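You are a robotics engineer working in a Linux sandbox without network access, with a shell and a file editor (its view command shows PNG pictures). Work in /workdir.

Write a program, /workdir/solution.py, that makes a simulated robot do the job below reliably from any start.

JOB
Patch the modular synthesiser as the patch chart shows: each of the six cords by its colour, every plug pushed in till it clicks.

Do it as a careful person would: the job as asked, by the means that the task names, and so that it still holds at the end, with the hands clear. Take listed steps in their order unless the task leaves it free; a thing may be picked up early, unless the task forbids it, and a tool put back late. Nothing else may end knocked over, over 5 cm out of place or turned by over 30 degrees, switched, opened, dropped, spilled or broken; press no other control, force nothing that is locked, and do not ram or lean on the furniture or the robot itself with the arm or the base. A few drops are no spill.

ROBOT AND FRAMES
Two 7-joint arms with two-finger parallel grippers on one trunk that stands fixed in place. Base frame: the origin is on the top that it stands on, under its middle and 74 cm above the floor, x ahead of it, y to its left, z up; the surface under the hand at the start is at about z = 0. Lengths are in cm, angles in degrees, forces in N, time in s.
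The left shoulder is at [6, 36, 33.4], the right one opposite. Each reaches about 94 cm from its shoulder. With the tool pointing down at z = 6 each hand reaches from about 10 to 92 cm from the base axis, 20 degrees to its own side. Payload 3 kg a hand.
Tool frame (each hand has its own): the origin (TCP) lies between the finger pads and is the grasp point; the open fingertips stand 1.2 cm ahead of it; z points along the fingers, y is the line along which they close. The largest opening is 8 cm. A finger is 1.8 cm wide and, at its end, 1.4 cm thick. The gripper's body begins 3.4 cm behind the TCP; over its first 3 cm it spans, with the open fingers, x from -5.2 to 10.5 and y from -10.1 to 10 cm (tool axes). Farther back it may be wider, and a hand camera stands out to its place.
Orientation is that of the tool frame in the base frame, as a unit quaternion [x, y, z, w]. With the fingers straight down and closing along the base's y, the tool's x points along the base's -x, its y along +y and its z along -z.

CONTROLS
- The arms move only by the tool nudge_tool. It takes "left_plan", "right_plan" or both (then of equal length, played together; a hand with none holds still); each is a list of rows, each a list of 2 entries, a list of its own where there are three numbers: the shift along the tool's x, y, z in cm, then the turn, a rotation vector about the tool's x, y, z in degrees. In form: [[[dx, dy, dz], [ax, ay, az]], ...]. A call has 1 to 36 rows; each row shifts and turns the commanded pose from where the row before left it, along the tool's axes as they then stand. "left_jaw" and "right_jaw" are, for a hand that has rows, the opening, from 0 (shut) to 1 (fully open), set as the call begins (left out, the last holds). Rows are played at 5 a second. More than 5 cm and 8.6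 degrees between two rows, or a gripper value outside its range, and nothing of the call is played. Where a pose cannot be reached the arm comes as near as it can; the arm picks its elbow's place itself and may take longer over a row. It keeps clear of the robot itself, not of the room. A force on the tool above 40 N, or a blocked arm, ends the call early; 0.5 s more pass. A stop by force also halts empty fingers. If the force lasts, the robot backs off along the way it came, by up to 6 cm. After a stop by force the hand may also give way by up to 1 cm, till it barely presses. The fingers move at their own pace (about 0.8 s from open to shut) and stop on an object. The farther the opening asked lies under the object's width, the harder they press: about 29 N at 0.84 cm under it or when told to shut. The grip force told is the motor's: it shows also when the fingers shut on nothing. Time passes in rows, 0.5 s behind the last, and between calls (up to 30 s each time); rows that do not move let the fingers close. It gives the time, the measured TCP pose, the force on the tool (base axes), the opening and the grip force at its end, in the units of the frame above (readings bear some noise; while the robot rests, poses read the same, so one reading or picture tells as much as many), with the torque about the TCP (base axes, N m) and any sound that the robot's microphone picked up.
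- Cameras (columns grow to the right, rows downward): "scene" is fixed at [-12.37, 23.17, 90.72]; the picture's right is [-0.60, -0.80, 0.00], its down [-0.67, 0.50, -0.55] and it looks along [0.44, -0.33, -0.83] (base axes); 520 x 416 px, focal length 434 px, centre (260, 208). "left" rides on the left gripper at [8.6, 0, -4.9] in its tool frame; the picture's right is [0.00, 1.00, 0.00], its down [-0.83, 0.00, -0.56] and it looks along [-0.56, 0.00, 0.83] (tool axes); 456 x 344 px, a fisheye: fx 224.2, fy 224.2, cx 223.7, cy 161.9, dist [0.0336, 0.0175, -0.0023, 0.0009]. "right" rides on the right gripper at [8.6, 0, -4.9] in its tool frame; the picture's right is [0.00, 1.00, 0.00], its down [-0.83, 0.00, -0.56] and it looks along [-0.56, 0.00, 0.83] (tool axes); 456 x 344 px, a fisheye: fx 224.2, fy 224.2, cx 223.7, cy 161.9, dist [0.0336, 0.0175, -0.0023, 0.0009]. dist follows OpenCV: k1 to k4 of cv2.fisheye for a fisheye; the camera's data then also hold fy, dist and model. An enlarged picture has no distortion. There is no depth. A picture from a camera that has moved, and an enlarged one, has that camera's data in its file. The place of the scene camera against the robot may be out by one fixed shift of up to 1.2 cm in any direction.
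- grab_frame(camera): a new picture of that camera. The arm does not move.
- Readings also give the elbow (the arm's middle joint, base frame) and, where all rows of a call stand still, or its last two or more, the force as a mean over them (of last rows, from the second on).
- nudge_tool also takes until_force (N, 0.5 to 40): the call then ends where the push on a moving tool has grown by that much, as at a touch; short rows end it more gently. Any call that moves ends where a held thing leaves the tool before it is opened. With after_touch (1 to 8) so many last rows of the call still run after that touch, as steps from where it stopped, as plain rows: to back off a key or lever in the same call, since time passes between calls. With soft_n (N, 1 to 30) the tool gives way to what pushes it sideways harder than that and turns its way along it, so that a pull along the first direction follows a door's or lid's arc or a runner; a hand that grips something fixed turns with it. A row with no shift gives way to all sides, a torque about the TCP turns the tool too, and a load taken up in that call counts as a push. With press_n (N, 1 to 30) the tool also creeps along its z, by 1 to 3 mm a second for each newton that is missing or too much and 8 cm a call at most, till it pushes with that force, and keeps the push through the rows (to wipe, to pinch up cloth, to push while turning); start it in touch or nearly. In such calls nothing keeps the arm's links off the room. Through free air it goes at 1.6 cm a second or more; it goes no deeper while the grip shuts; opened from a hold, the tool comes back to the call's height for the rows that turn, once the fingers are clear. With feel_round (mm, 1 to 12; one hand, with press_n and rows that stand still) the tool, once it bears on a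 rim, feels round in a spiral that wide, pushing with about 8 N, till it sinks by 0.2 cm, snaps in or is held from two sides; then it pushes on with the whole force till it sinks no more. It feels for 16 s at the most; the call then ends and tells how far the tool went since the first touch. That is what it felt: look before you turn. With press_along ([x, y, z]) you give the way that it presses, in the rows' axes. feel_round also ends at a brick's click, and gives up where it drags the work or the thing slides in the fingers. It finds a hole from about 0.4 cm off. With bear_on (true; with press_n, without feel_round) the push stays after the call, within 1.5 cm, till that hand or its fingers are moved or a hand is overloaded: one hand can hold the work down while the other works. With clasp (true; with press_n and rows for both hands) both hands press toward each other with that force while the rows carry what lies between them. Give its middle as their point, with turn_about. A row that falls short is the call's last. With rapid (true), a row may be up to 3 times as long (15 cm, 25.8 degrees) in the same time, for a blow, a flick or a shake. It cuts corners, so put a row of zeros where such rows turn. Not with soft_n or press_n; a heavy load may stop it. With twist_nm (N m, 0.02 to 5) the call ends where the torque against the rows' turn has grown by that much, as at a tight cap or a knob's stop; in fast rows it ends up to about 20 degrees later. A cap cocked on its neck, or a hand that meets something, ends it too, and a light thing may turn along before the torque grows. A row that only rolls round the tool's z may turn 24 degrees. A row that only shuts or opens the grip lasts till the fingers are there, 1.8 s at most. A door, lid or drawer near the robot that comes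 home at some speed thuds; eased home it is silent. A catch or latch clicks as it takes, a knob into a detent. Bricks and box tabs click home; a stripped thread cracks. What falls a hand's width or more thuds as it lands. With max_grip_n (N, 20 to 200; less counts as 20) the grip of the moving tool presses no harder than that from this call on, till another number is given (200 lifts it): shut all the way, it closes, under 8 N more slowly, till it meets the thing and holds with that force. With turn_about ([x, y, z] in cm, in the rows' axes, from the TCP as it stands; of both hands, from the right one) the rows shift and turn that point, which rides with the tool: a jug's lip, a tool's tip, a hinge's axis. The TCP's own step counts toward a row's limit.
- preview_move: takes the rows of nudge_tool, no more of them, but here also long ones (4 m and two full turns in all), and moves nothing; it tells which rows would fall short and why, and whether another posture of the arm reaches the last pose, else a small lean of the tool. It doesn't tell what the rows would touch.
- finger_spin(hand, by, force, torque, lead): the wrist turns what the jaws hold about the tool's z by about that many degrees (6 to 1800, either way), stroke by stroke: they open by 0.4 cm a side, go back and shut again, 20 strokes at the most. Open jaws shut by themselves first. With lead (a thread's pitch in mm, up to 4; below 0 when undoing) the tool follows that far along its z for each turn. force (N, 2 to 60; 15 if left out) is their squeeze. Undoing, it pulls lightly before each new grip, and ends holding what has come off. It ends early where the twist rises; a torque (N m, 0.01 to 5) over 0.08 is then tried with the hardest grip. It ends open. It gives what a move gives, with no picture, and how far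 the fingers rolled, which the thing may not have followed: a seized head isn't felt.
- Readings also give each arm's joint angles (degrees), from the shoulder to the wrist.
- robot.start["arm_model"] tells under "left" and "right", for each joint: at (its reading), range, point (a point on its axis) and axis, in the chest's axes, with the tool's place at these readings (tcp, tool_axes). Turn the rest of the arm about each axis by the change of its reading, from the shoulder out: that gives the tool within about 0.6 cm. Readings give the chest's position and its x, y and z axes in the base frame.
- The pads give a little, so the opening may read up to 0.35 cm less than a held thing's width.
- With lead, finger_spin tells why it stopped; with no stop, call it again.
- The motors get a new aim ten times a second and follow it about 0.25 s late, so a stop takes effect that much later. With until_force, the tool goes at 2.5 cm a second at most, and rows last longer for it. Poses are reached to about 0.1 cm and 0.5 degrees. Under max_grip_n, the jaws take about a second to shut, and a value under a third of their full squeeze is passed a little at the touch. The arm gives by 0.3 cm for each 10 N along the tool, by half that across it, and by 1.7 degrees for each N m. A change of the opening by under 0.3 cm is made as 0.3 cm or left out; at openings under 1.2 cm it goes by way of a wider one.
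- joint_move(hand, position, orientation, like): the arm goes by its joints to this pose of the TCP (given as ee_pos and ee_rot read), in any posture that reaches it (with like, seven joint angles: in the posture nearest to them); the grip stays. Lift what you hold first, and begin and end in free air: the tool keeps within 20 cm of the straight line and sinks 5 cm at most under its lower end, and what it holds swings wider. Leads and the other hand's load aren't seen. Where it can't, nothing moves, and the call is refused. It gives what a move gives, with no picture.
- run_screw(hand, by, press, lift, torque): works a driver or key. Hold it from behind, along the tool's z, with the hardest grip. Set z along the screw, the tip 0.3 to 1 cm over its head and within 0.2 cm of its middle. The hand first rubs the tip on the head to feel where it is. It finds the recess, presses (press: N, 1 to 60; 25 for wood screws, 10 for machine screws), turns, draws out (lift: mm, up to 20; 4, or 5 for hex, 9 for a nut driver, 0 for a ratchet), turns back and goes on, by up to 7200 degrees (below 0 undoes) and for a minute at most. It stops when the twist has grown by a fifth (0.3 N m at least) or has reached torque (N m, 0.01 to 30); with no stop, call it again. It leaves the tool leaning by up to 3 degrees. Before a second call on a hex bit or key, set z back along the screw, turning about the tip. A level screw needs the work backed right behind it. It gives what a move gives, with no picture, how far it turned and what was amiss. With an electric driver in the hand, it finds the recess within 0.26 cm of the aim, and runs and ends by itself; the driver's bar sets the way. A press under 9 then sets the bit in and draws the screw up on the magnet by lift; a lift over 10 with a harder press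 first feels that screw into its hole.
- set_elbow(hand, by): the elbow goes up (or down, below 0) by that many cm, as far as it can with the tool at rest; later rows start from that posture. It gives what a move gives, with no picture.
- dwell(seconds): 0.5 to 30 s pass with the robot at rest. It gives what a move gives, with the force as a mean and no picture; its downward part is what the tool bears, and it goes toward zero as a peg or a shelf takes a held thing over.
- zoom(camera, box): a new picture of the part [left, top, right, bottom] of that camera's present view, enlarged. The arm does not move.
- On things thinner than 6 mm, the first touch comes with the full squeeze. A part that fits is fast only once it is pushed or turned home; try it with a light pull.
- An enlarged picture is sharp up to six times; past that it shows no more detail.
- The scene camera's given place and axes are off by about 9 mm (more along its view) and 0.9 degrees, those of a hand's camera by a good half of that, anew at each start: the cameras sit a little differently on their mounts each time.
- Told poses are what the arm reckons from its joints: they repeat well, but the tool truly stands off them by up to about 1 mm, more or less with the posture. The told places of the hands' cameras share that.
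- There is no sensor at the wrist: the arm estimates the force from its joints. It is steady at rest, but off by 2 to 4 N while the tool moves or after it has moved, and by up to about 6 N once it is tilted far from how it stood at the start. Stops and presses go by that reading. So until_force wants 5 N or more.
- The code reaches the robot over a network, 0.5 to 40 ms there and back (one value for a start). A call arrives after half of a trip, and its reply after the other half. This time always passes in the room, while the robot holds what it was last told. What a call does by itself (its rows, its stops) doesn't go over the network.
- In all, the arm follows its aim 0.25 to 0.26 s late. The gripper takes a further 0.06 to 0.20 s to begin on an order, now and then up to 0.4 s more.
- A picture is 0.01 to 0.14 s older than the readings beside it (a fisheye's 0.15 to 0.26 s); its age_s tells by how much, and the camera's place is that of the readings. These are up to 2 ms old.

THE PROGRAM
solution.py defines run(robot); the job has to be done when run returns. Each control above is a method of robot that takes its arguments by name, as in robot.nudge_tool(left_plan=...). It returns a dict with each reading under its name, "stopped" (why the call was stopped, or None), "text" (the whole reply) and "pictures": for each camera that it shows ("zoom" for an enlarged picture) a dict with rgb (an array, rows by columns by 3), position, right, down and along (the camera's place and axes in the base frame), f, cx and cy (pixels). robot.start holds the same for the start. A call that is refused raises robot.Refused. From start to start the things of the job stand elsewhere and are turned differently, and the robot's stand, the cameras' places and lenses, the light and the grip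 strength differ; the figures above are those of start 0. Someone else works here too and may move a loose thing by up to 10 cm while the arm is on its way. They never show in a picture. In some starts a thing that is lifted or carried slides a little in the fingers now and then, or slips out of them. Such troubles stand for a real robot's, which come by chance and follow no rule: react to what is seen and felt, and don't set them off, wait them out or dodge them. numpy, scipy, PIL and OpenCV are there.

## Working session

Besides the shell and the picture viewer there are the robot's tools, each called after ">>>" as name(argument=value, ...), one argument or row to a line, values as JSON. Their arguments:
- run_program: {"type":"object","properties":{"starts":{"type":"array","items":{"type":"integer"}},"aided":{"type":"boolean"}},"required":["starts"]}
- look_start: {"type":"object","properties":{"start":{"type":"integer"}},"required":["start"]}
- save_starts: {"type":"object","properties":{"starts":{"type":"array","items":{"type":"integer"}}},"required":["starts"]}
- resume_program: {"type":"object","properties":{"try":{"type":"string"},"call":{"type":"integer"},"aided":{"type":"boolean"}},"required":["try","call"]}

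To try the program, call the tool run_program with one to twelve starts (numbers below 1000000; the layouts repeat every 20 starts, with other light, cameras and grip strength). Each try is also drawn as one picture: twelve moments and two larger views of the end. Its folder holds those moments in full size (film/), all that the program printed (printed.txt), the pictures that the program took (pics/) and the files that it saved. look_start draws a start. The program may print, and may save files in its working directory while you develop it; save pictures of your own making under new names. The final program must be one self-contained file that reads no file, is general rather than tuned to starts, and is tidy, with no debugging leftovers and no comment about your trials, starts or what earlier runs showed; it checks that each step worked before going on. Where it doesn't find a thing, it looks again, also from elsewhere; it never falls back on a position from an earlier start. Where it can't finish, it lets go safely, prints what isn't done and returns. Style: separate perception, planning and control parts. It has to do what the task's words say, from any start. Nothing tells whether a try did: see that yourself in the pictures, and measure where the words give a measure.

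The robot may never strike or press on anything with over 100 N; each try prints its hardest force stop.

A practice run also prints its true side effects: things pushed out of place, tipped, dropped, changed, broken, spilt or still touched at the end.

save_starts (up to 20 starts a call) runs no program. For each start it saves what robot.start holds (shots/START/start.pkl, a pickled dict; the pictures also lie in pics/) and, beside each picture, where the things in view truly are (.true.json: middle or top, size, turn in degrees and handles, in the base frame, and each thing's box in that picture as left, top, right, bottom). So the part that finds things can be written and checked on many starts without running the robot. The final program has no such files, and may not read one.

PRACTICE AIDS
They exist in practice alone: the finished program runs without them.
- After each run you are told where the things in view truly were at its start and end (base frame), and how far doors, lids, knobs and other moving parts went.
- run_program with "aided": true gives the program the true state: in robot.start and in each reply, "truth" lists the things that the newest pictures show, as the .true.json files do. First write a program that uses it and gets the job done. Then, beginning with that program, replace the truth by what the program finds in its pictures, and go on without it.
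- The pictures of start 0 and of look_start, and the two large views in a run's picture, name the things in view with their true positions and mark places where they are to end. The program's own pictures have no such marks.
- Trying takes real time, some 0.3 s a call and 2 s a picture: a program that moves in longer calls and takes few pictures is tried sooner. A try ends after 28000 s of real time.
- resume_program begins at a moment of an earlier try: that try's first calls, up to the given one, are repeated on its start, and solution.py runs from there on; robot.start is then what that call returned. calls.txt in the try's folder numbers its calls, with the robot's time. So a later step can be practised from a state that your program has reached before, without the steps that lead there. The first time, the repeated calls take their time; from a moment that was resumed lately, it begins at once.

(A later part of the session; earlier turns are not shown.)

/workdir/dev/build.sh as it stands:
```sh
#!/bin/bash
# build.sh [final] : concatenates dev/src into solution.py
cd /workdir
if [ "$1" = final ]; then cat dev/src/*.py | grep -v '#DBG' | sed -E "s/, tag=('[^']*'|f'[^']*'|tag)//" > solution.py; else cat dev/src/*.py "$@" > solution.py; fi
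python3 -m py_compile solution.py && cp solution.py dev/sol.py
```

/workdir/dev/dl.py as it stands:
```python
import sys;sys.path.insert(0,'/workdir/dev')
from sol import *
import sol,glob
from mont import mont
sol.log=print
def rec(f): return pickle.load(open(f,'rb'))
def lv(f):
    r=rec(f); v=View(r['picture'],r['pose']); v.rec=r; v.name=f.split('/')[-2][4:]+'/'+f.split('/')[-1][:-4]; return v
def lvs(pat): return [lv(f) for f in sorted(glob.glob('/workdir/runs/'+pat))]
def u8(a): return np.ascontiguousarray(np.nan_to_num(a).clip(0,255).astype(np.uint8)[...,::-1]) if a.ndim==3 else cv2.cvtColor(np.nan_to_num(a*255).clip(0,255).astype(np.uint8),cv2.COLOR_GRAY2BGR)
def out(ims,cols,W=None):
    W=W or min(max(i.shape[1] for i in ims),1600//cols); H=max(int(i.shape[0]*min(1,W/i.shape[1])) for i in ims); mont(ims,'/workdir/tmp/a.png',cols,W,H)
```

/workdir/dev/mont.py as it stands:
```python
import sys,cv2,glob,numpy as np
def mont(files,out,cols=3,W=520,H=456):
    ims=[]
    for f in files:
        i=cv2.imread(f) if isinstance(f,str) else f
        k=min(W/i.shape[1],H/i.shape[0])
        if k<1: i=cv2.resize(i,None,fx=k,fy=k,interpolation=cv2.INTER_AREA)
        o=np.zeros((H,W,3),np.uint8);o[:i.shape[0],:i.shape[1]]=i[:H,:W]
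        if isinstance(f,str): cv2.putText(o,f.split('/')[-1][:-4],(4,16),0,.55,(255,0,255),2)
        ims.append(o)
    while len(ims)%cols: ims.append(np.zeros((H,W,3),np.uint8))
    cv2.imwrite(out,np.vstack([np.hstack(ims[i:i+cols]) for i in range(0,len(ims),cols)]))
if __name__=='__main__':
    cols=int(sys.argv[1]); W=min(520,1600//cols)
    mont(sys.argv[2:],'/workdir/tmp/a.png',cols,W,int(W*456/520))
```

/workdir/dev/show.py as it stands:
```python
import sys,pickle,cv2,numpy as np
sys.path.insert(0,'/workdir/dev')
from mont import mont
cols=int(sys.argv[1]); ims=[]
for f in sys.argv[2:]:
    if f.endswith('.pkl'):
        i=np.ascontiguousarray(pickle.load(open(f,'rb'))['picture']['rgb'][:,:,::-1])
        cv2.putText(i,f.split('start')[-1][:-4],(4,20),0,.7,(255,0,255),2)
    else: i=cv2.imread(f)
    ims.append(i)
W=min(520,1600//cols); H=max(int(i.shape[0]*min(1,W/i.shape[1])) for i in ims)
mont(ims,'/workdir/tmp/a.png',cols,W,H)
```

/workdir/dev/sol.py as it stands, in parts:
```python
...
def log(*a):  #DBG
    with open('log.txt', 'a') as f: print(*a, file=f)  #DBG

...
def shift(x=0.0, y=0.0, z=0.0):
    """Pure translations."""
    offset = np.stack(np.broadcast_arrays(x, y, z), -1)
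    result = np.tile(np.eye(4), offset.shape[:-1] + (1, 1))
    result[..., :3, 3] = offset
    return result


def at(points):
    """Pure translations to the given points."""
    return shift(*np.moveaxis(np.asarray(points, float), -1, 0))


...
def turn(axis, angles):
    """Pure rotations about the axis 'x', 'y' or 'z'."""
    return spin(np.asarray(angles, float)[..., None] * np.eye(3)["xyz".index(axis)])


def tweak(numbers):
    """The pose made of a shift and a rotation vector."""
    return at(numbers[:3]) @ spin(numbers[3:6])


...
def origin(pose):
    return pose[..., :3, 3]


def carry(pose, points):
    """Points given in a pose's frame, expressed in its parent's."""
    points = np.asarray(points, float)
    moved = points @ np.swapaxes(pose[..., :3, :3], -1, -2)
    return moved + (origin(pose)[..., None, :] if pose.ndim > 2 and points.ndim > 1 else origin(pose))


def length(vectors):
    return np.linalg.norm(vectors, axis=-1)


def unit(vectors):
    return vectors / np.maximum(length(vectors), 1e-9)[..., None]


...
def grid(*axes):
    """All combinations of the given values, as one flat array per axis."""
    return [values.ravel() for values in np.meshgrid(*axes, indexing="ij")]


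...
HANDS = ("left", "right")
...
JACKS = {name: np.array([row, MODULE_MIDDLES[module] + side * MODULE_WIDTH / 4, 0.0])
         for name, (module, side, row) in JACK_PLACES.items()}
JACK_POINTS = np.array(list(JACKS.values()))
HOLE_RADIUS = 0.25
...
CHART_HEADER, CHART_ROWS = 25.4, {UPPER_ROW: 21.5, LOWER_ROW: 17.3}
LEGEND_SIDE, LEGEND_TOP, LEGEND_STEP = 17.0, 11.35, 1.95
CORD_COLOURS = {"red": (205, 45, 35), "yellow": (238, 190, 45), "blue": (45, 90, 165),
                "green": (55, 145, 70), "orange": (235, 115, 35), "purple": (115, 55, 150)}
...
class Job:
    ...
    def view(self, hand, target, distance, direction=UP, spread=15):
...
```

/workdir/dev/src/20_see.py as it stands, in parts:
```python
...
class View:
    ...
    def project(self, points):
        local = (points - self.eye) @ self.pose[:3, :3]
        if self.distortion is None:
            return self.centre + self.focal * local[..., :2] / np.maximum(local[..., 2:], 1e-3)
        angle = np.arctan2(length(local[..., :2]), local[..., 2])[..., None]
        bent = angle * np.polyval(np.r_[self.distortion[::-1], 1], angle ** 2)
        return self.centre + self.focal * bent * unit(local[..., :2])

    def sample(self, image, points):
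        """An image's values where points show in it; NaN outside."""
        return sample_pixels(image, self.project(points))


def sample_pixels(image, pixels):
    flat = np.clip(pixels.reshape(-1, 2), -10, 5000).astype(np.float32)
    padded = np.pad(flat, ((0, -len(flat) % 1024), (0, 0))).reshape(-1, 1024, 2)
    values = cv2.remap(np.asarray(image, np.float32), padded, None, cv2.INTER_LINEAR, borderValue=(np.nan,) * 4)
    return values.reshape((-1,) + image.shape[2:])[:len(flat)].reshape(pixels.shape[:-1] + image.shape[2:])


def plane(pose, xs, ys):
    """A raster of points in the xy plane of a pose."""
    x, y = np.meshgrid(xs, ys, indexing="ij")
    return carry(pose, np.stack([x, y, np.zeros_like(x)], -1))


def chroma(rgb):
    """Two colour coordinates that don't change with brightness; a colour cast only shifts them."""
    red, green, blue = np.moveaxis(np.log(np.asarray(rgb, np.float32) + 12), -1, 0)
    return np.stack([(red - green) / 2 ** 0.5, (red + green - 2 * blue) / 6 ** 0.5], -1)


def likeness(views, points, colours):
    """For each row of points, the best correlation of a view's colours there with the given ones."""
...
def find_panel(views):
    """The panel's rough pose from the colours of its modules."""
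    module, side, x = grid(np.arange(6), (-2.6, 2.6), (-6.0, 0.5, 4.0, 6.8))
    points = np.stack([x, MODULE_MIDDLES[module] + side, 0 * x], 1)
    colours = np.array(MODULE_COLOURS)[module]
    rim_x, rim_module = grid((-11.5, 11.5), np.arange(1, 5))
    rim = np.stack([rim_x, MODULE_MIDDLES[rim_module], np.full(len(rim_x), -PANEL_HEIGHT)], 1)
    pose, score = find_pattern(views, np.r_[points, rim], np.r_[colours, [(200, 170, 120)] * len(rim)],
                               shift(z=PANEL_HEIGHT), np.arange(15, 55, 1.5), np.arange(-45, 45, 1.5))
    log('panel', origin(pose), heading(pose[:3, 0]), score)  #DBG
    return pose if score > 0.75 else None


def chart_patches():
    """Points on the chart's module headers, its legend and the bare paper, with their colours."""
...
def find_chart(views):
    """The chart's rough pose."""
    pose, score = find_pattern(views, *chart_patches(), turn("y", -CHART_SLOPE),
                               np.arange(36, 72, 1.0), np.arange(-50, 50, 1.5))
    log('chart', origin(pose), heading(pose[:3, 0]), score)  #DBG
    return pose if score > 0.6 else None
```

View /workdir/tmp/a.png

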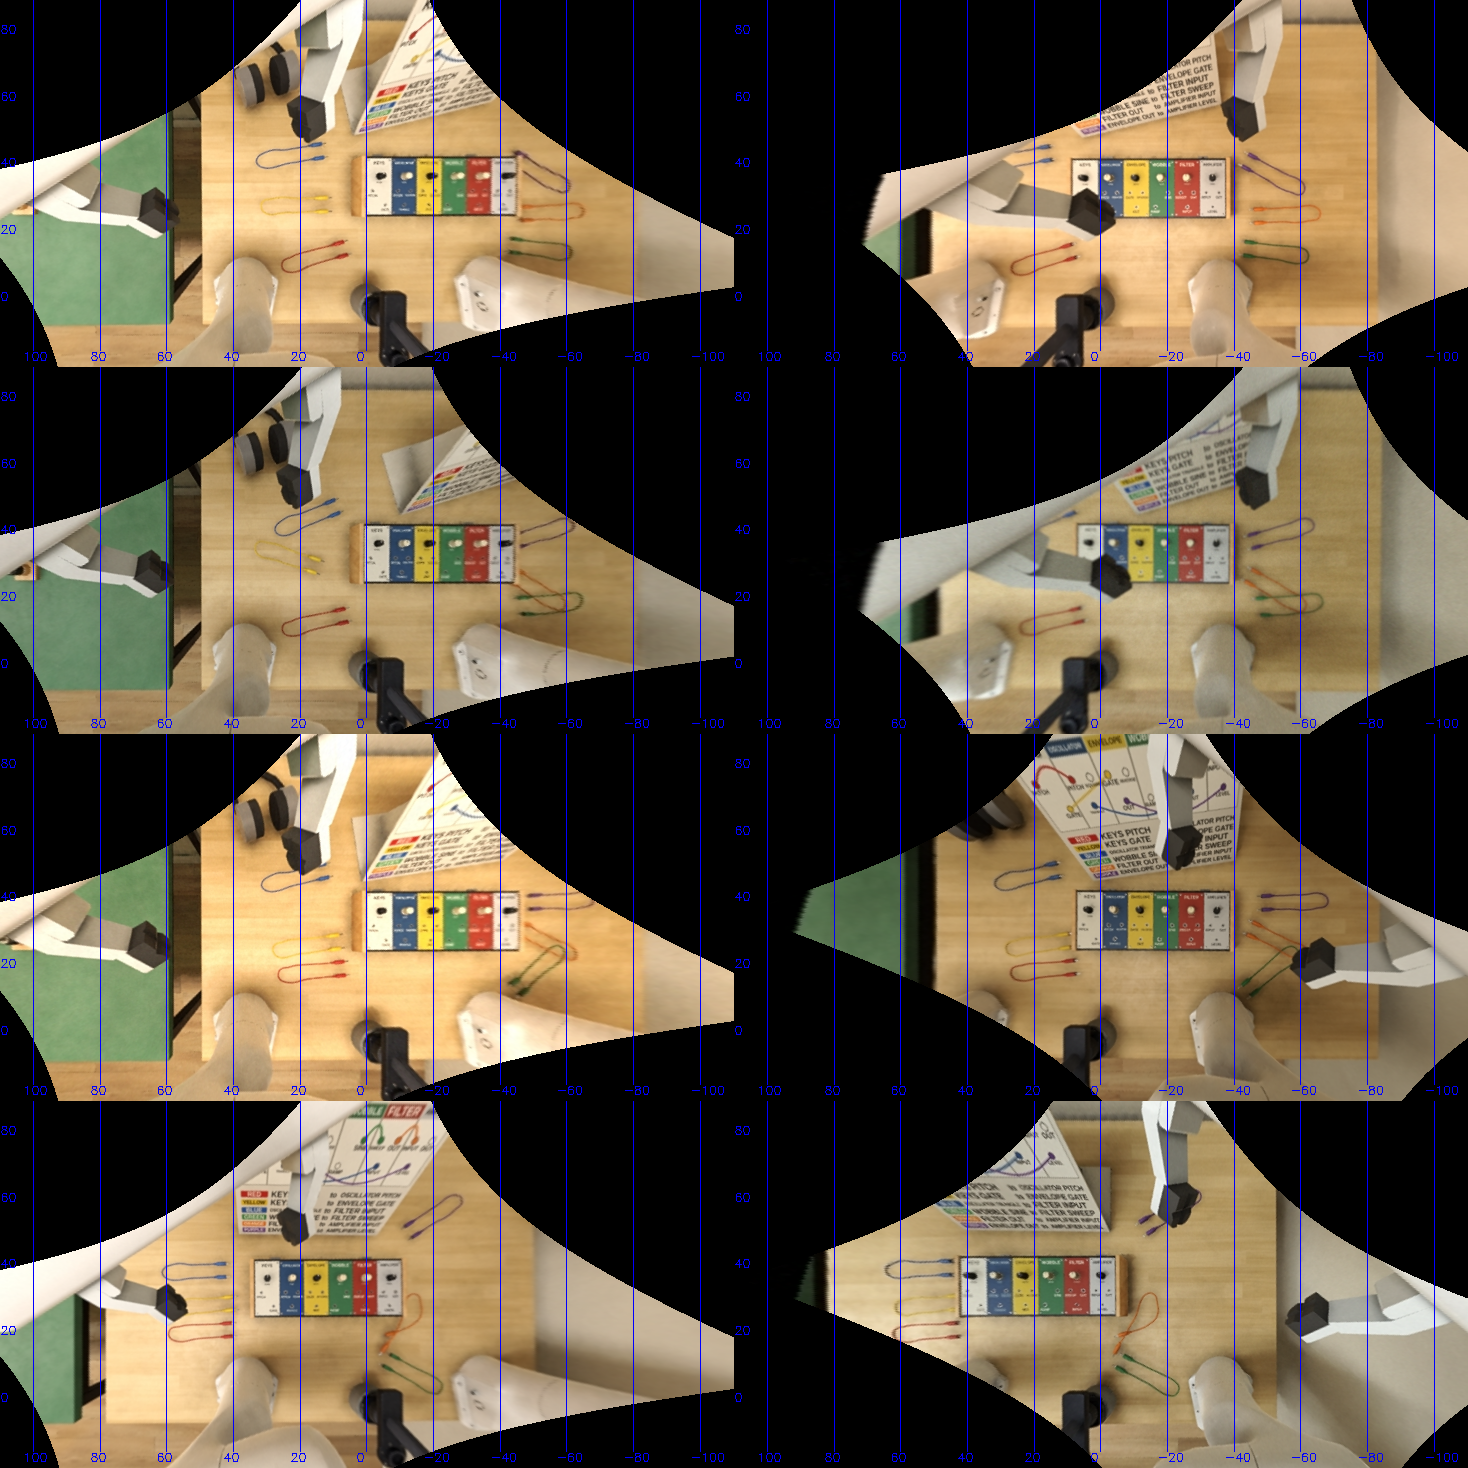

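```bash
cd /workdir
python3 dev/show.py 4 runs/015_start24/v*{chart,cal}*.pkl runs/015_start25/v*chart*.pkl
```

```text
(no output)
```

View /workdir/tmp/a.png

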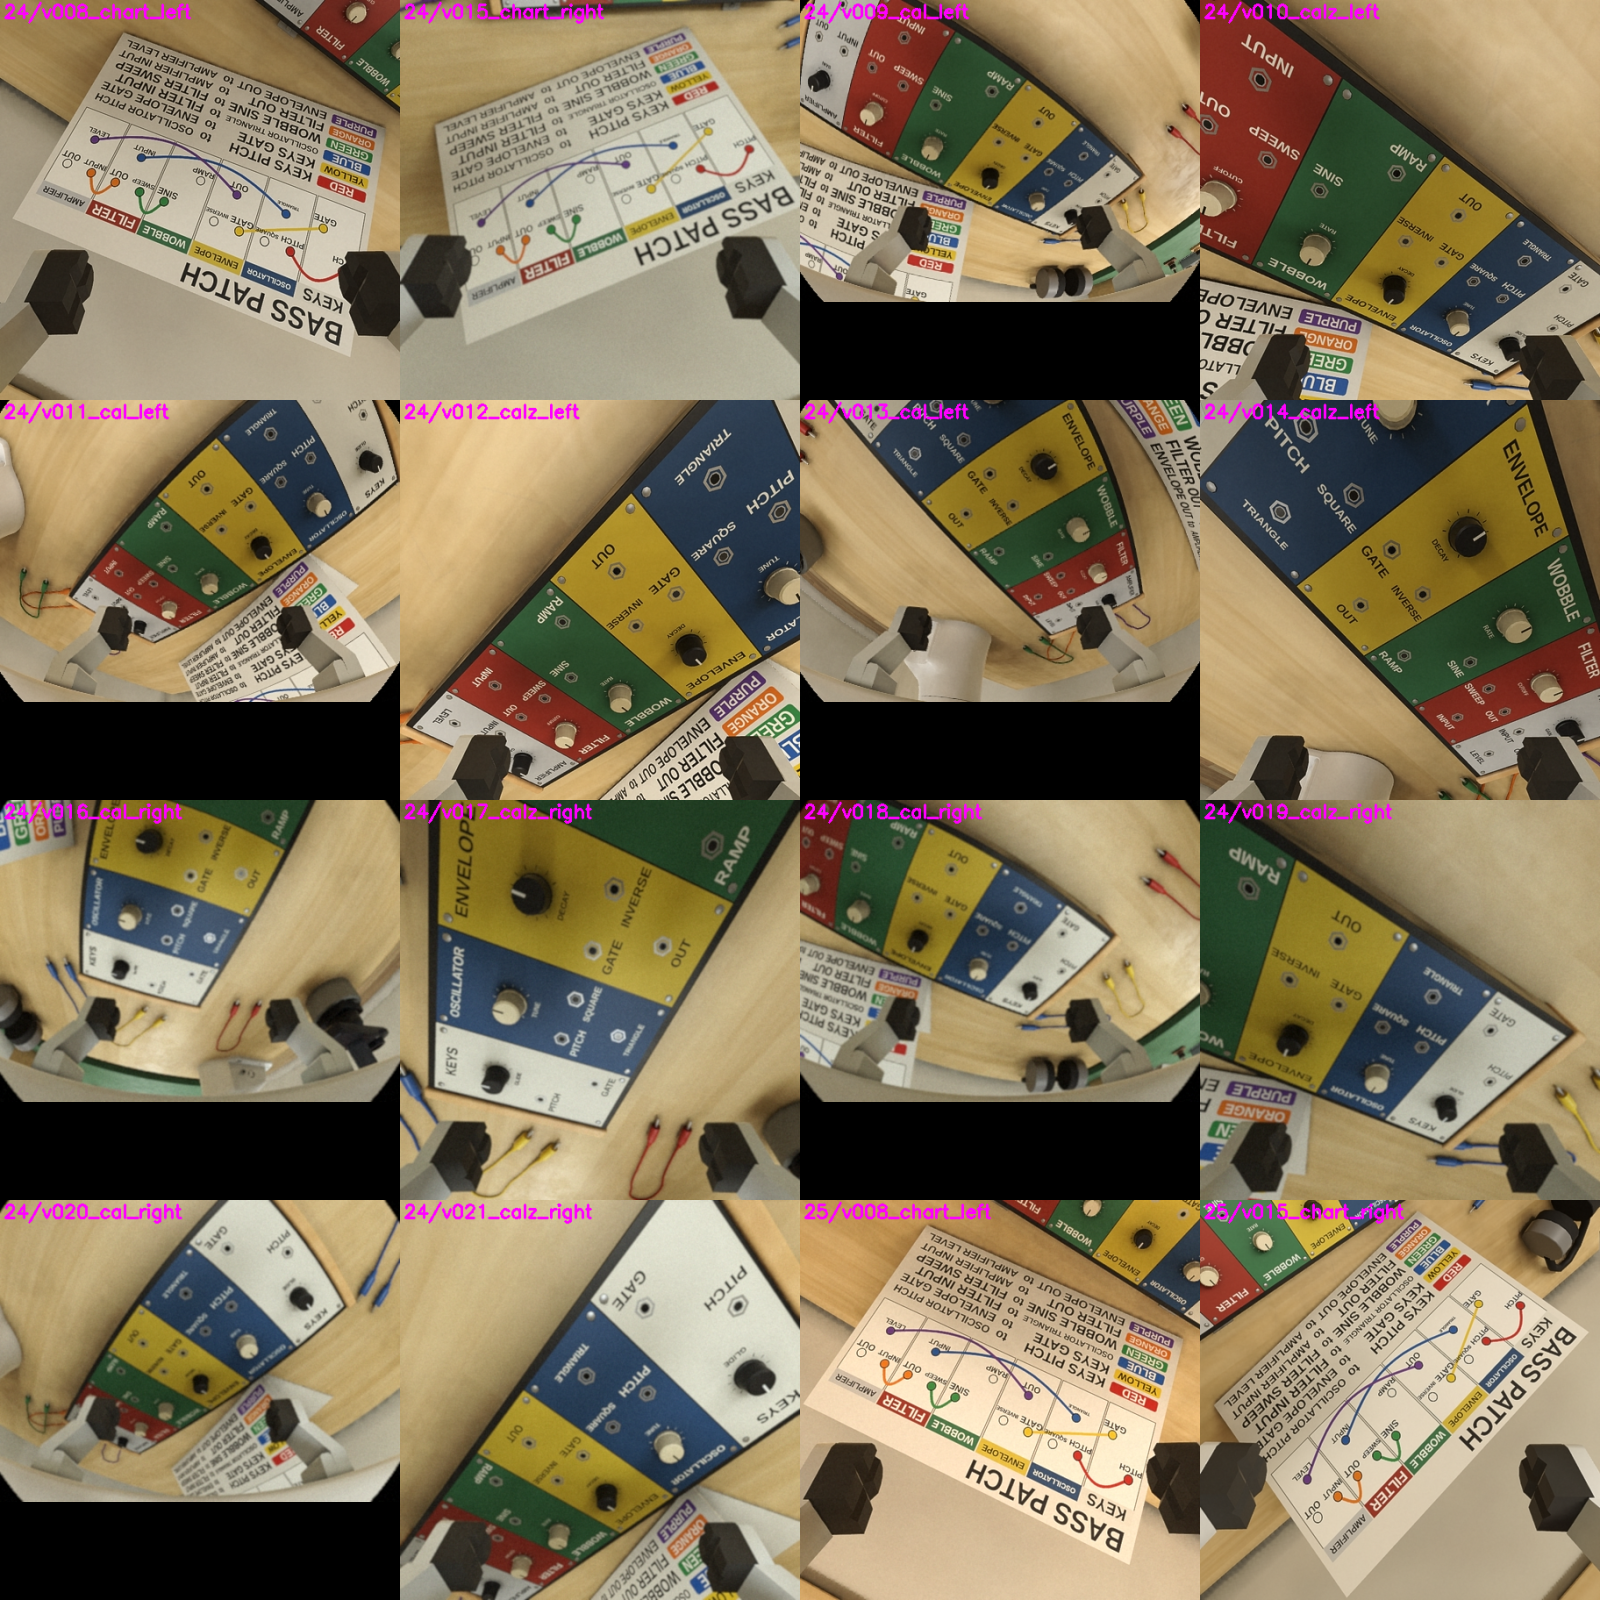

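```bash
cd /workdir/dev && python3 - <<'E'
p='src/20_see.py'; s=open(p).read()
s=s.replace("(-6.0, 0.5, 4.0, 6.8)","(-6.9, -3.0, 3.0, 6.9)")
s+='''

def disc(radius, cell):
    """A smoothing kernel in the shape of a disc."""
    span = np.arange(-int(radius / cell) - 1, int(radius / cell) + 2) * cell
    kernel = np.clip((radius - np.hypot(*np.meshgrid(span, span))) / cell + 0.5, 0, 1)
    return (kernel / kernel.sum()).astype(np.float32)


def peak(image):
    """The place of an image's highest value, finer than a pixel; None if it lies on the border."""
    row, column = np.unravel_index(np.argmax(image), image.shape)
    if not (0 < row < image.shape[0] - 1 and 0 < column < image.shape[1] - 1):
        return None
    lines = np.array([image[row - 1:row + 2, column], image[row, column - 1:column + 2]])
    return np.array([row, column]) + (lines[:, 0] - lines[:, 2]) / (2 * lines @ [1, -2, 1] - 1e-9)


def hole_map(view, points, cell):
    """How much each point of a raster looks like the dark mouth of a jack."""
    light = np.log(view.sample(view.rgb.max(2), points) + 15)
    unseen = ndimage.maximum_filter(np.isnan(light), int(0.9 / cell))
    light = np.nan_to_num(light, nan=4.0)
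    mouth = cv2.filter2D(light, -1, disc(0.9 * HOLE_RADIUS, cell))
    reach = 1.7 * HOLE_RADIUS / cell
    blurred = cv2.GaussianBlur(light, (0, 0), 0.08 / cell)
    ring = [ndimage.shift(blurred, reach * np.array([np.cos(a), np.sin(a)]), order=0, mode="nearest")
            for a in np.arange(12) * np.pi / 6]
    return np.where(unseen, 0, np.min(ring, 0) - mouth), np.where(unseen, -9, -mouth)


def align_jacks(view, panel):
    """Where on the panel's plane the jacks seem to lie in a view whose camera is only roughly known."""
    cell, xs, ys = 0.08, np.arange(-12, 6, 0.08), np.arange(-26, 26, 0.08)
    holes = ndimage.maximum_filter(hole_map(view, plane(panel, xs, ys), cell)[0].clip(0, 0.5), 7)
    holes = cv2.GaussianBlur(holes, (0, 0), 1.5)
    x, y, yaw, scale = grid(np.arange(-3, 3.1, 0.25), np.arange(-3, 3.1, 0.25), np.arange(-4, 4.1, 1), (0.96, 0.98, 1, 1.02, 1.04))
    points = carry(shift(x, y) @ turn("z", yaw), JACK_POINTS) * scale[:, None, None]
    scores = np.nan_to_num(sample_pixels(holes, (points[..., 1::-1] - [ys[0], xs[0]]) / cell)).sum(1)
    return points[scores.argmax()]


def find_holes(view, panel, guesses, reach):
    """The pixel of the jack mouth near each guess (panel frame), or NaN where none shows."""
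    cell = 0.025
    span = np.arange(-reach - 0.6, reach + 0.6, cell)
    inner = np.abs(span) <= reach
    pixels = np.full((len(guesses), 2), np.nan)
    for k, guess in enumerate(guesses):
        holes, darkness = hole_map(view, plane(panel @ at(guess), span, span), cell)
        holes, darkness = holes[inner][:, inner], darkness[inner][:, inner]
        if holes.max() > 0.2:
            place = peak(np.where(ndimage.maximum_filter(holes, 7) == holes.max(), darkness, -9))
            if place is not None:
                pixels[k] = view.project(carry(panel @ at(guess), np.r_[span[inner][0] + place * cell, 0]))
    return pixels


def hole_misses(view, panel, pixels):
    """How far, in cm across the line of sight, the jacks stand from the pixels where they were found."""
    points = carry(panel, JACK_POINTS)
    misses = (view.project(points) - pixels) / view.focal * length(points - view.eye)[:, None]
    return misses[np.isfinite(misses[:, 0])]


def calibrate(views, panel):
    """From views of the jacks by one hand: the camera's correction and the panel's pose; None if they disagree."""
    guesses, reach, numbers = [align_jacks(view, panel) for view in views], 0.5, np.zeros(9)

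    def unpack(numbers):
        correction = tweak(numbers)
        return [view.placed(view.pose @ correction) for view in views], panel @ shift(*numbers[6:8]) @ turn("z", numbers[8])

    def misses(numbers, found):
        placed, pose = unpack(numbers)
        return np.concatenate([hole_misses(view, pose, pixels).ravel() for view, pixels in zip(placed, found)])

    for scale in (0.1, 0.02):
        placed, pose = unpack(numbers)
        found = [find_holes(view, pose, guess, reach) for view, guess in zip(placed, guesses)]
        numbers = optimize.least_squares(lambda n: np.r_[misses(n, found), n[:6] * 0.01], numbers,
                                         loss="cauchy", f_scale=scale, x_scale=0.1).x
        guesses, reach = [JACK_POINTS] * len(views), 0.25
    rest = length(misses(numbers, found).reshape(-1, 2))
    log('calibrate', numbers.round(3).tolist(), len(rest), np.percentile(rest, [50, 90]) * 10, origin(unpack(numbers)[1]))  #DBG
    return (tweak(numbers), unpack(numbers)[1]) if (rest < 0.08).sum() >= 5 * len(views) else None


def refine_chart(view, chart):
    """The chart's pose that best lays its colour patches on a close view."""
    points, colours = chart_patches()
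    for blur in (5, 2):
        image = [(view, chroma(cv2.GaussianBlur(view.rgb, (0, 0), blur)))]

        def misfit(numbers):
            slid = numbers * [1, 1, 1, 2, 2, 2]
            return 1e-3 * numbers[3:5] @ numbers[3:5] - likeness(image, carry(chart @ tweak(slid), points), colours)

        start = np.r_[np.zeros((1, 6)), np.eye(6) * blur / 4]
        fit = optimize.minimize(misfit, np.zeros(6), method="Nelder-Mead", options=dict(initial_simplex=start, xatol=0.02))
        chart = chart @ tweak(fit.x * [1, 1, 1, 2, 2, 2])
    return chart, -fit.fun


def read_chart(view, chart):
    """The two jacks that the chart's diagram marks in each colour; None if it can't be read."""
    cell = 0.08
    span = np.arange(-0.96, 1, cell)
    legend = [np.nanmedian(chroma(view.sample(view.rgb, plane(
        chart @ shift(LEGEND_TOP - row * LEGEND_STEP, LEGEND_SIDE), (-0.3, 0, 0.3), (-2.9, -2.7, 2.7, 2.9)))), (0, 1))
        for row in range(len(CORD_COLOURS))]
    paper = np.nanmedian(chroma(view.sample(view.rgb, plane(chart, (14, 19, 23), np.arange(-19, 19)))), (0, 1))
    legend = np.array(legend) - paper
    patch = {colour: [] for colour in CORD_COLOURS}
    for name, (row, side, _) in JACKS.items():
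        tint = chroma(view.sample(view.rgb, plane(chart @ shift(CHART_ROWS[row], side), span, span))) - paper
        shares = tint @ legend.T / (legend ** 2).sum(1)
        kinds = np.where(shares.max(2) > 0.4, (unit(tint) @ unit(legend).T).argmax(2), -1)
        cover = [cv2.filter2D((kinds == k).astype(np.float32), -1, disc(0.4, cell))[5:-5, 5:-5].max() for k in range(len(legend))]
        if max(cover) > 0.75:
            patch[list(CORD_COLOURS)[np.argmax(cover)]].append(name)
        log('  dot', name, np.array(cover)) if 0.5 < max(cover) < 0.9 else 0  #DBG
    return patch if all(len(names) == 2 for names in patch.values()) else None
'''
open(p,'w').write(s)
E
./build.sh; cat > t4.py <<'E'
from dl import *
ims=[]
for s in (20,24,25):
    V=lvs(f'015_start{s}/v00[12]*.pkl'); panel=find_panel(V); chart=find_chart(V)
    for h in HANDS:
        for kind in ('calz','cal'):
            t=time.time(); r=calibrate(lvs(f'015_start{s}/v*_{kind}_{h}.pkl'),panel)
        v=lvs(f'015_start{s}/v*_chart_{h}.pkl')[0]; v=v.placed(v.pose@r[0])
        c=find_chart([v]); c,sc=refine_chart(v,c); p=read_chart(v,c); print(round(time.time()-t,1),origin(c),sc,p is not None)
        o=u8(v.sample(v.rgb,plane(c,np.arange(31,-1,-.06),np.arange(23,-23,-.06))))
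        P=list(chart_patches()[0])+[(CHART_ROWS[r],y,0) for r,y,_ in JACKS.values()]
        for x,y,_ in P: cv2.circle(o,(int((23-y)/.06),int((31-x)/.06)),2,(255,0,255),-1)
        ims.append(o)
print(p)
out(ims,2)
E
python3 t4.py
```

```text
panel [ 33.32 -16.82   5.  ] -1.2000000000000002 0.9070804429690087
chart [ 54.78 -17.12   0.  ] 13.700000000000001 0.6994367939530067
calibrate [-0.13, 0.508, 0.645, 0.827, 0.035, 0.148, 0.177, -0.091, 1.233] 38 [0.1  0.14] [ 33.5  -16.92   5.  ]
calibrate [-0.094, 0.544, 0.635, 0.872, 0.012, 0.071, 0.18, -0.081, 1.317] 42 [0.11 0.26] [ 33.5  -16.91   5.  ]
chart [ 54.7 -16.2   0. ] 15.399999999999999 0.9373307675610939
1.0 [ 54.33 -16.31   0.33] 0.9270549995619737 True
calibrate [-0.514, 0.007, 0.587, -0.158, 0.117, -0.258, 0.235, -0.118, 1.71] 33 [0.07 0.14] [ 33.56 -16.95   5.  ]
calibrate [-0.486, 0.021, 0.574, -0.169, 0.111, -0.335, 0.241, -0.112, 1.741] 34 [0.14 0.26] [ 33.56 -16.94   5.  ]
chart [ 55.28 -16.15   0.  ] 16.65 0.9224975196196058
1.1 [ 54.63 -16.4    0.44] 0.9138169113961406 True
panel [ 32.92 -16.2    5.  ] -0.3 0.9110571613333116
chart [ 52.22 -31.38   0.  ] 16.9 0.6462284062331554
calibrate [-0.253, -0.114, 0.264, 0.402, -0.938, 0.995, 0.623, -0.813, -0.985] 38 [0.17 0.31] [ 33.54 -17.02   5.  ]
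calibrate [-0.344, -0.14, 0.26, 0.256, -0.521, 0.311, 0.631, -0.77, -0.135] 41 [0.16 0.33] [ 33.55 -16.97   5.  ]
chart [ 53.   -30.43   0.  ] 19.0 0.9383624842847217
  dot KEYS PITCH [0.52 0.   0.   0.   0.09 0.  ]
1.0 [ 52.33 -30.68   0.47] 0.931340689208505 False
calibrate [0.198, 0.235, 0.209, -0.064, 0.006, -0.181, 0.526, -0.833, -0.064] 28 [0.09 0.16] [ 33.45 -17.04   5.  ]
calibrate [0.184, 0.255, 0.194, -0.058, 0.108, -0.185, 0.536, -0.83, -0.017] 29 [0.1  0.24] [ 33.46 -17.03   5.  ]
chart [ 52.42 -30.57   0.  ] 18.099999999999998 0.8997809973782003
1.0 [ 52.08 -30.76   0.31] 0.8927274878881999 True
panel [ 33.58 -17.     5.  ] -0.6000000000000001 0.9333327116226761
chart [ 49.48 -18.93   0.  ] 8.65 0.7834970352562088
calibrate [-0.324, 0.286, 0.936, 0.171, -0.48, 0.631, -0.004, -0.047, 0.092] 35 [0.11 0.19] [ 33.57 -17.05   5.  ]
calibrate [-0.278, 0.299, 0.926, 0.142, -0.571, 0.614, -0.003, -0.047, 0.11] 42 [0.12 0.37] [ 33.57 -17.05   5.  ]
chart [ 49.6  -19.07   0.  ] 8.65 0.9084931329979374
1.0 [ 49.34 -19.34   0.43] 0.9230773685466839 True
calibrate [0.217, 0.183, 0.491, 0.153, -0.051, -0.376, -0.075, 0.025, 0.686] 35 [0.05 0.16] [ 33.5  -16.97   5.  ]
calibrate [0.27, 0.2, 0.477, 0.145, -0.183, -0.197, -0.11, 0.006, 0.42] 36 [0.1  0.24] [ 33.47 -16.99   5.  ]
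chart [ 49.62 -19.2    0.  ] 10.25 0.9309548595412412
1.0 [ 48.97 -19.31   0.43] 0.9227715304086691 True
{'red': ['KEYS PITCH', 'OSCILLATOR PITCH'], 'yellow': ['KEYS GATE', 'ENVELOPE GATE'], 'blue': ['OSCILLATOR TRIANGLE', 'FILTER INPUT'], 'green': ['WOBBLE SINE', 'FILTER SWEEP'], 'orange': ['FILTER OUT', 'AMPLIFIER INPUT'], 'purple': ['ENVELOPE OUT', 'AMPLIFIER LEVEL']}
```

View /workdir/tmp/a.png

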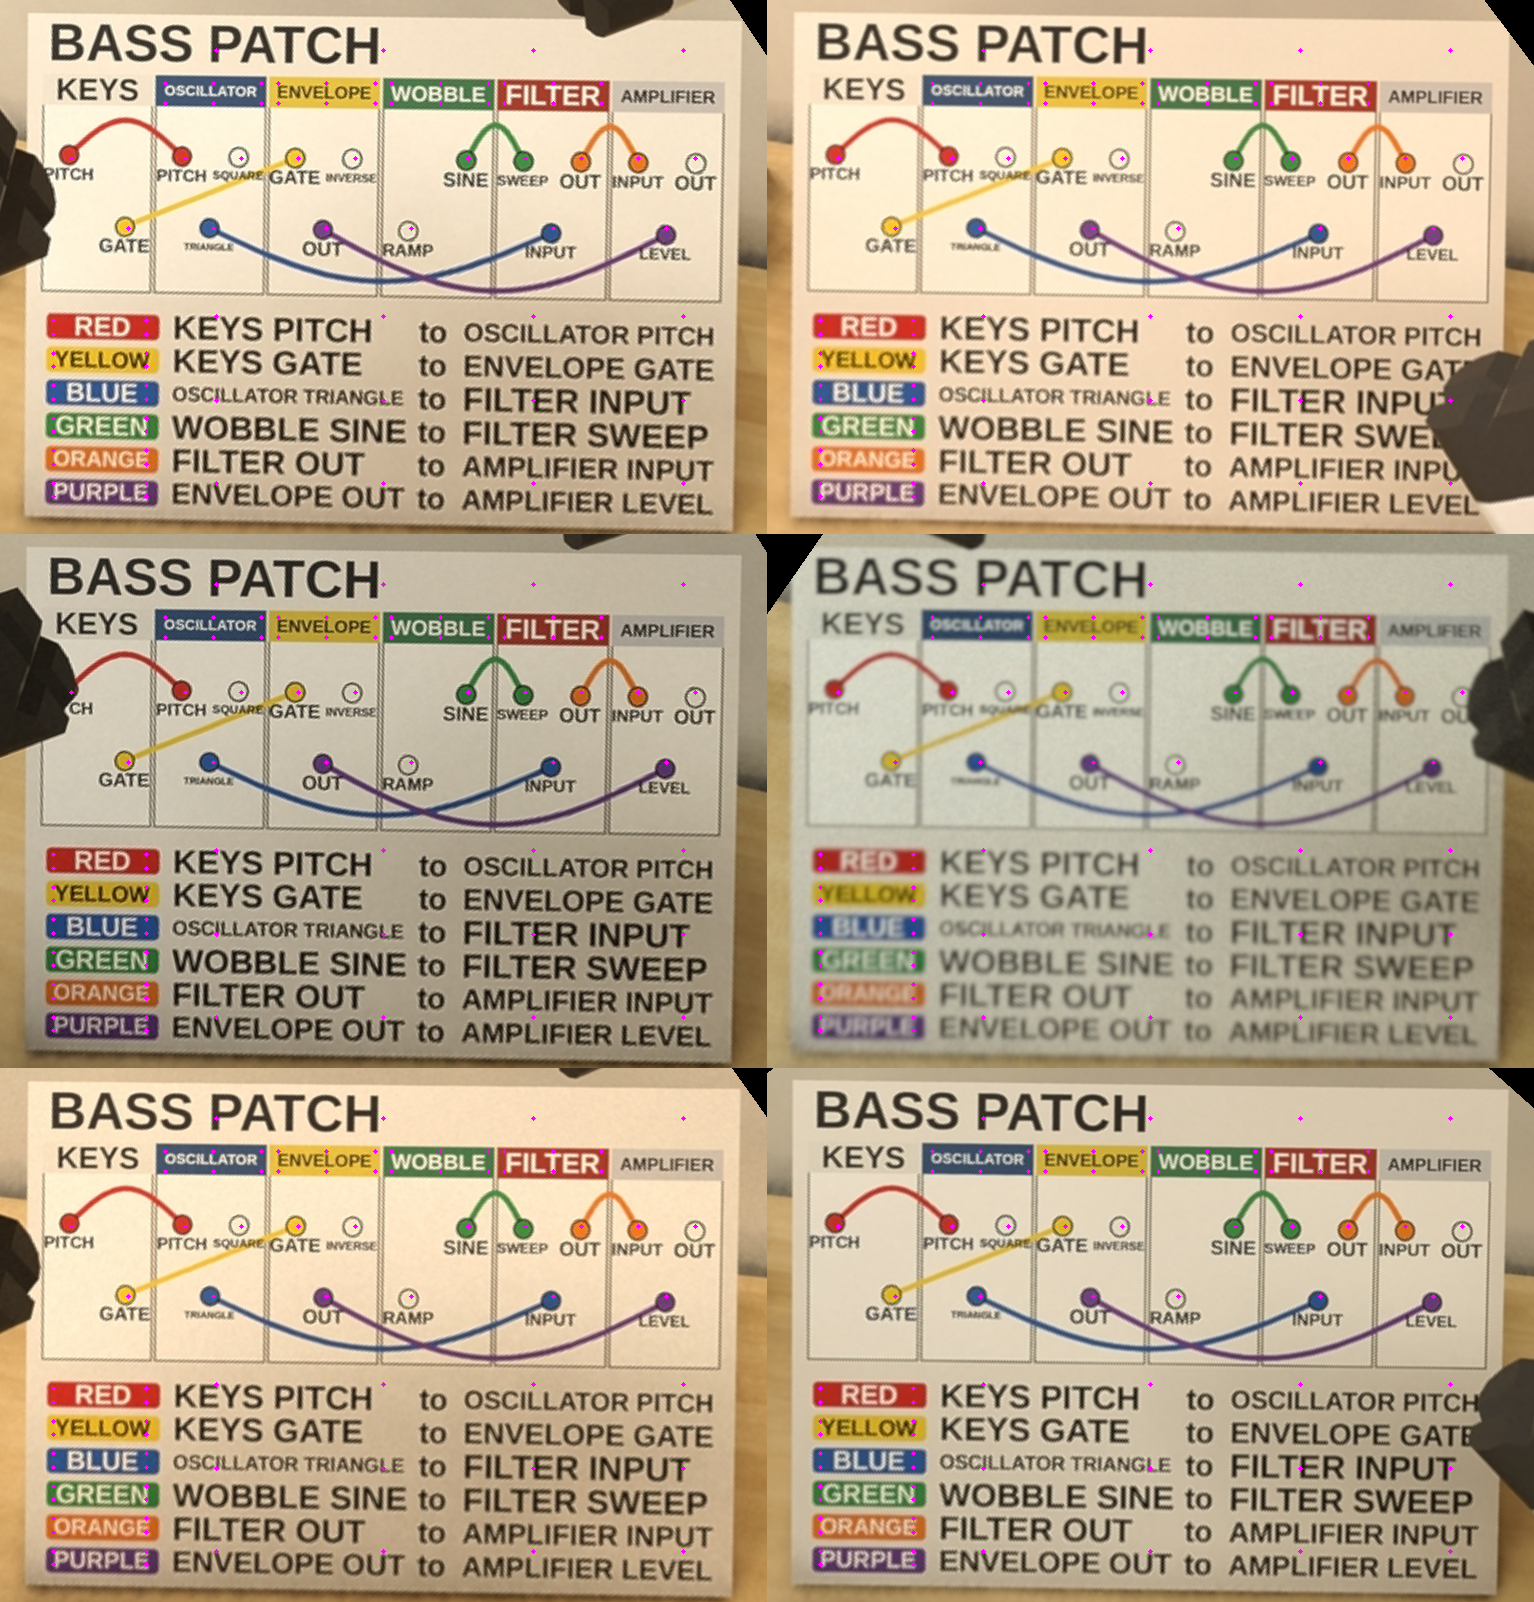

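```bash
cd /workdir/dev && sed -i 's/^CHART_HALF_WIDTH, CHART_HEIGHT, CHART_SLOPE = .*/CHART_HALF_WIDTH, CHART_HEIGHT, CHART_SLOPE = 21.3, 30.6, 60.0/; s/^CHART_HEADER, CHART_ROWS = .*/CHART_HEADER, CHART_ROWS = 25.8, {UPPER_ROW: 21.85, LOWER_ROW: 17.65}/; s/^LEGEND_SIDE, LEGEND_TOP, LEGEND_STEP = .*/LEGEND_SIDE, LEGEND_TOP, LEGEND_STEP = 16.75, 11.75, 1.97/' src/10_base.py && ./build.sh && cat > t5.py <<'E'
from dl import *
import json
import matplotlib; matplotlib.use('Agg'); import matplotlib.pyplot as plt
fig,ax=plt.subplots(1,2,figsize=(15,7))
def tab(v):
    P=plane(np.eye(4),np.arange(5,60,1.),np.arange(-50,50,1.)); o=v.sample(v.rgb,P).reshape(-1,3); o=o[np.isfinite(o[:,0])]
    c=chroma(o); k=(c[:,1]>.12)&(c[:,0]>0)&(c[:,0]<.35)&(o.max(1)>80); return np.median(o[k],0)
for v in lvs('015*/v*cords*.pkl')+lvs('015*/v*calz*.pkl'):
    t=tab(v)
    for th in v.rec['truth']['things'] if isinstance(v.rec['truth'],dict) else v.rec['truth']:
        if 'plug' in th['name']:
            col=th['name'].split()[0]; l,tp,r,b=th['box']
            o=v.sample(v.rgb,plane(at(th['centre']),np.arange(-2.5,2.5,.1),np.arange(-2.5,2.5,.1))).reshape(-1,3); o=o[np.isfinite(o[:,0])]
            if len(o)<2000: continue
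            c=chroma(o)-chroma(t); d=unit(chroma(CORD_COLOURS[col])-chroma((200,170,120))); k=np.argsort(-(c@d))[:200:10]
            ax[0].scatter(*c[k].T,c=col.replace('yellow','gold'),s=5); ax[1].scatter(np.log(o[k].max(1)/t.max()),length(c[k]),c=col.replace('yellow','gold'),s=5)
    o=v.sample(v.rgb,plane(np.eye(4),np.arange(5,60,1.5),np.arange(-70,70,1.5))).reshape(-1,3); o=o[np.isfinite(o[:,0])]
    if 'cords' in v.name: ax[0].scatter(*(chroma(o)-chroma(t)).T,c='k',s=.3); print(t,end='')
ax[0].grid();plt.tight_layout();plt.savefig('../tmp/b.png',dpi=80)
E
python3 t5.py; cd ..; python3 dev/show.py 4 runs/015*/v*cords*.pkl
```

```text
Traceback (most recent call last):
  File "/workdir/dev/t5.py", line 3, in <module>
    import matplotlib; matplotlib.use('Agg'); import matplotlib.pyplot as plt
    ^^^^^^^^^^^^^^^^^
ModuleNotFoundError: No module named 'matplotlib'
```

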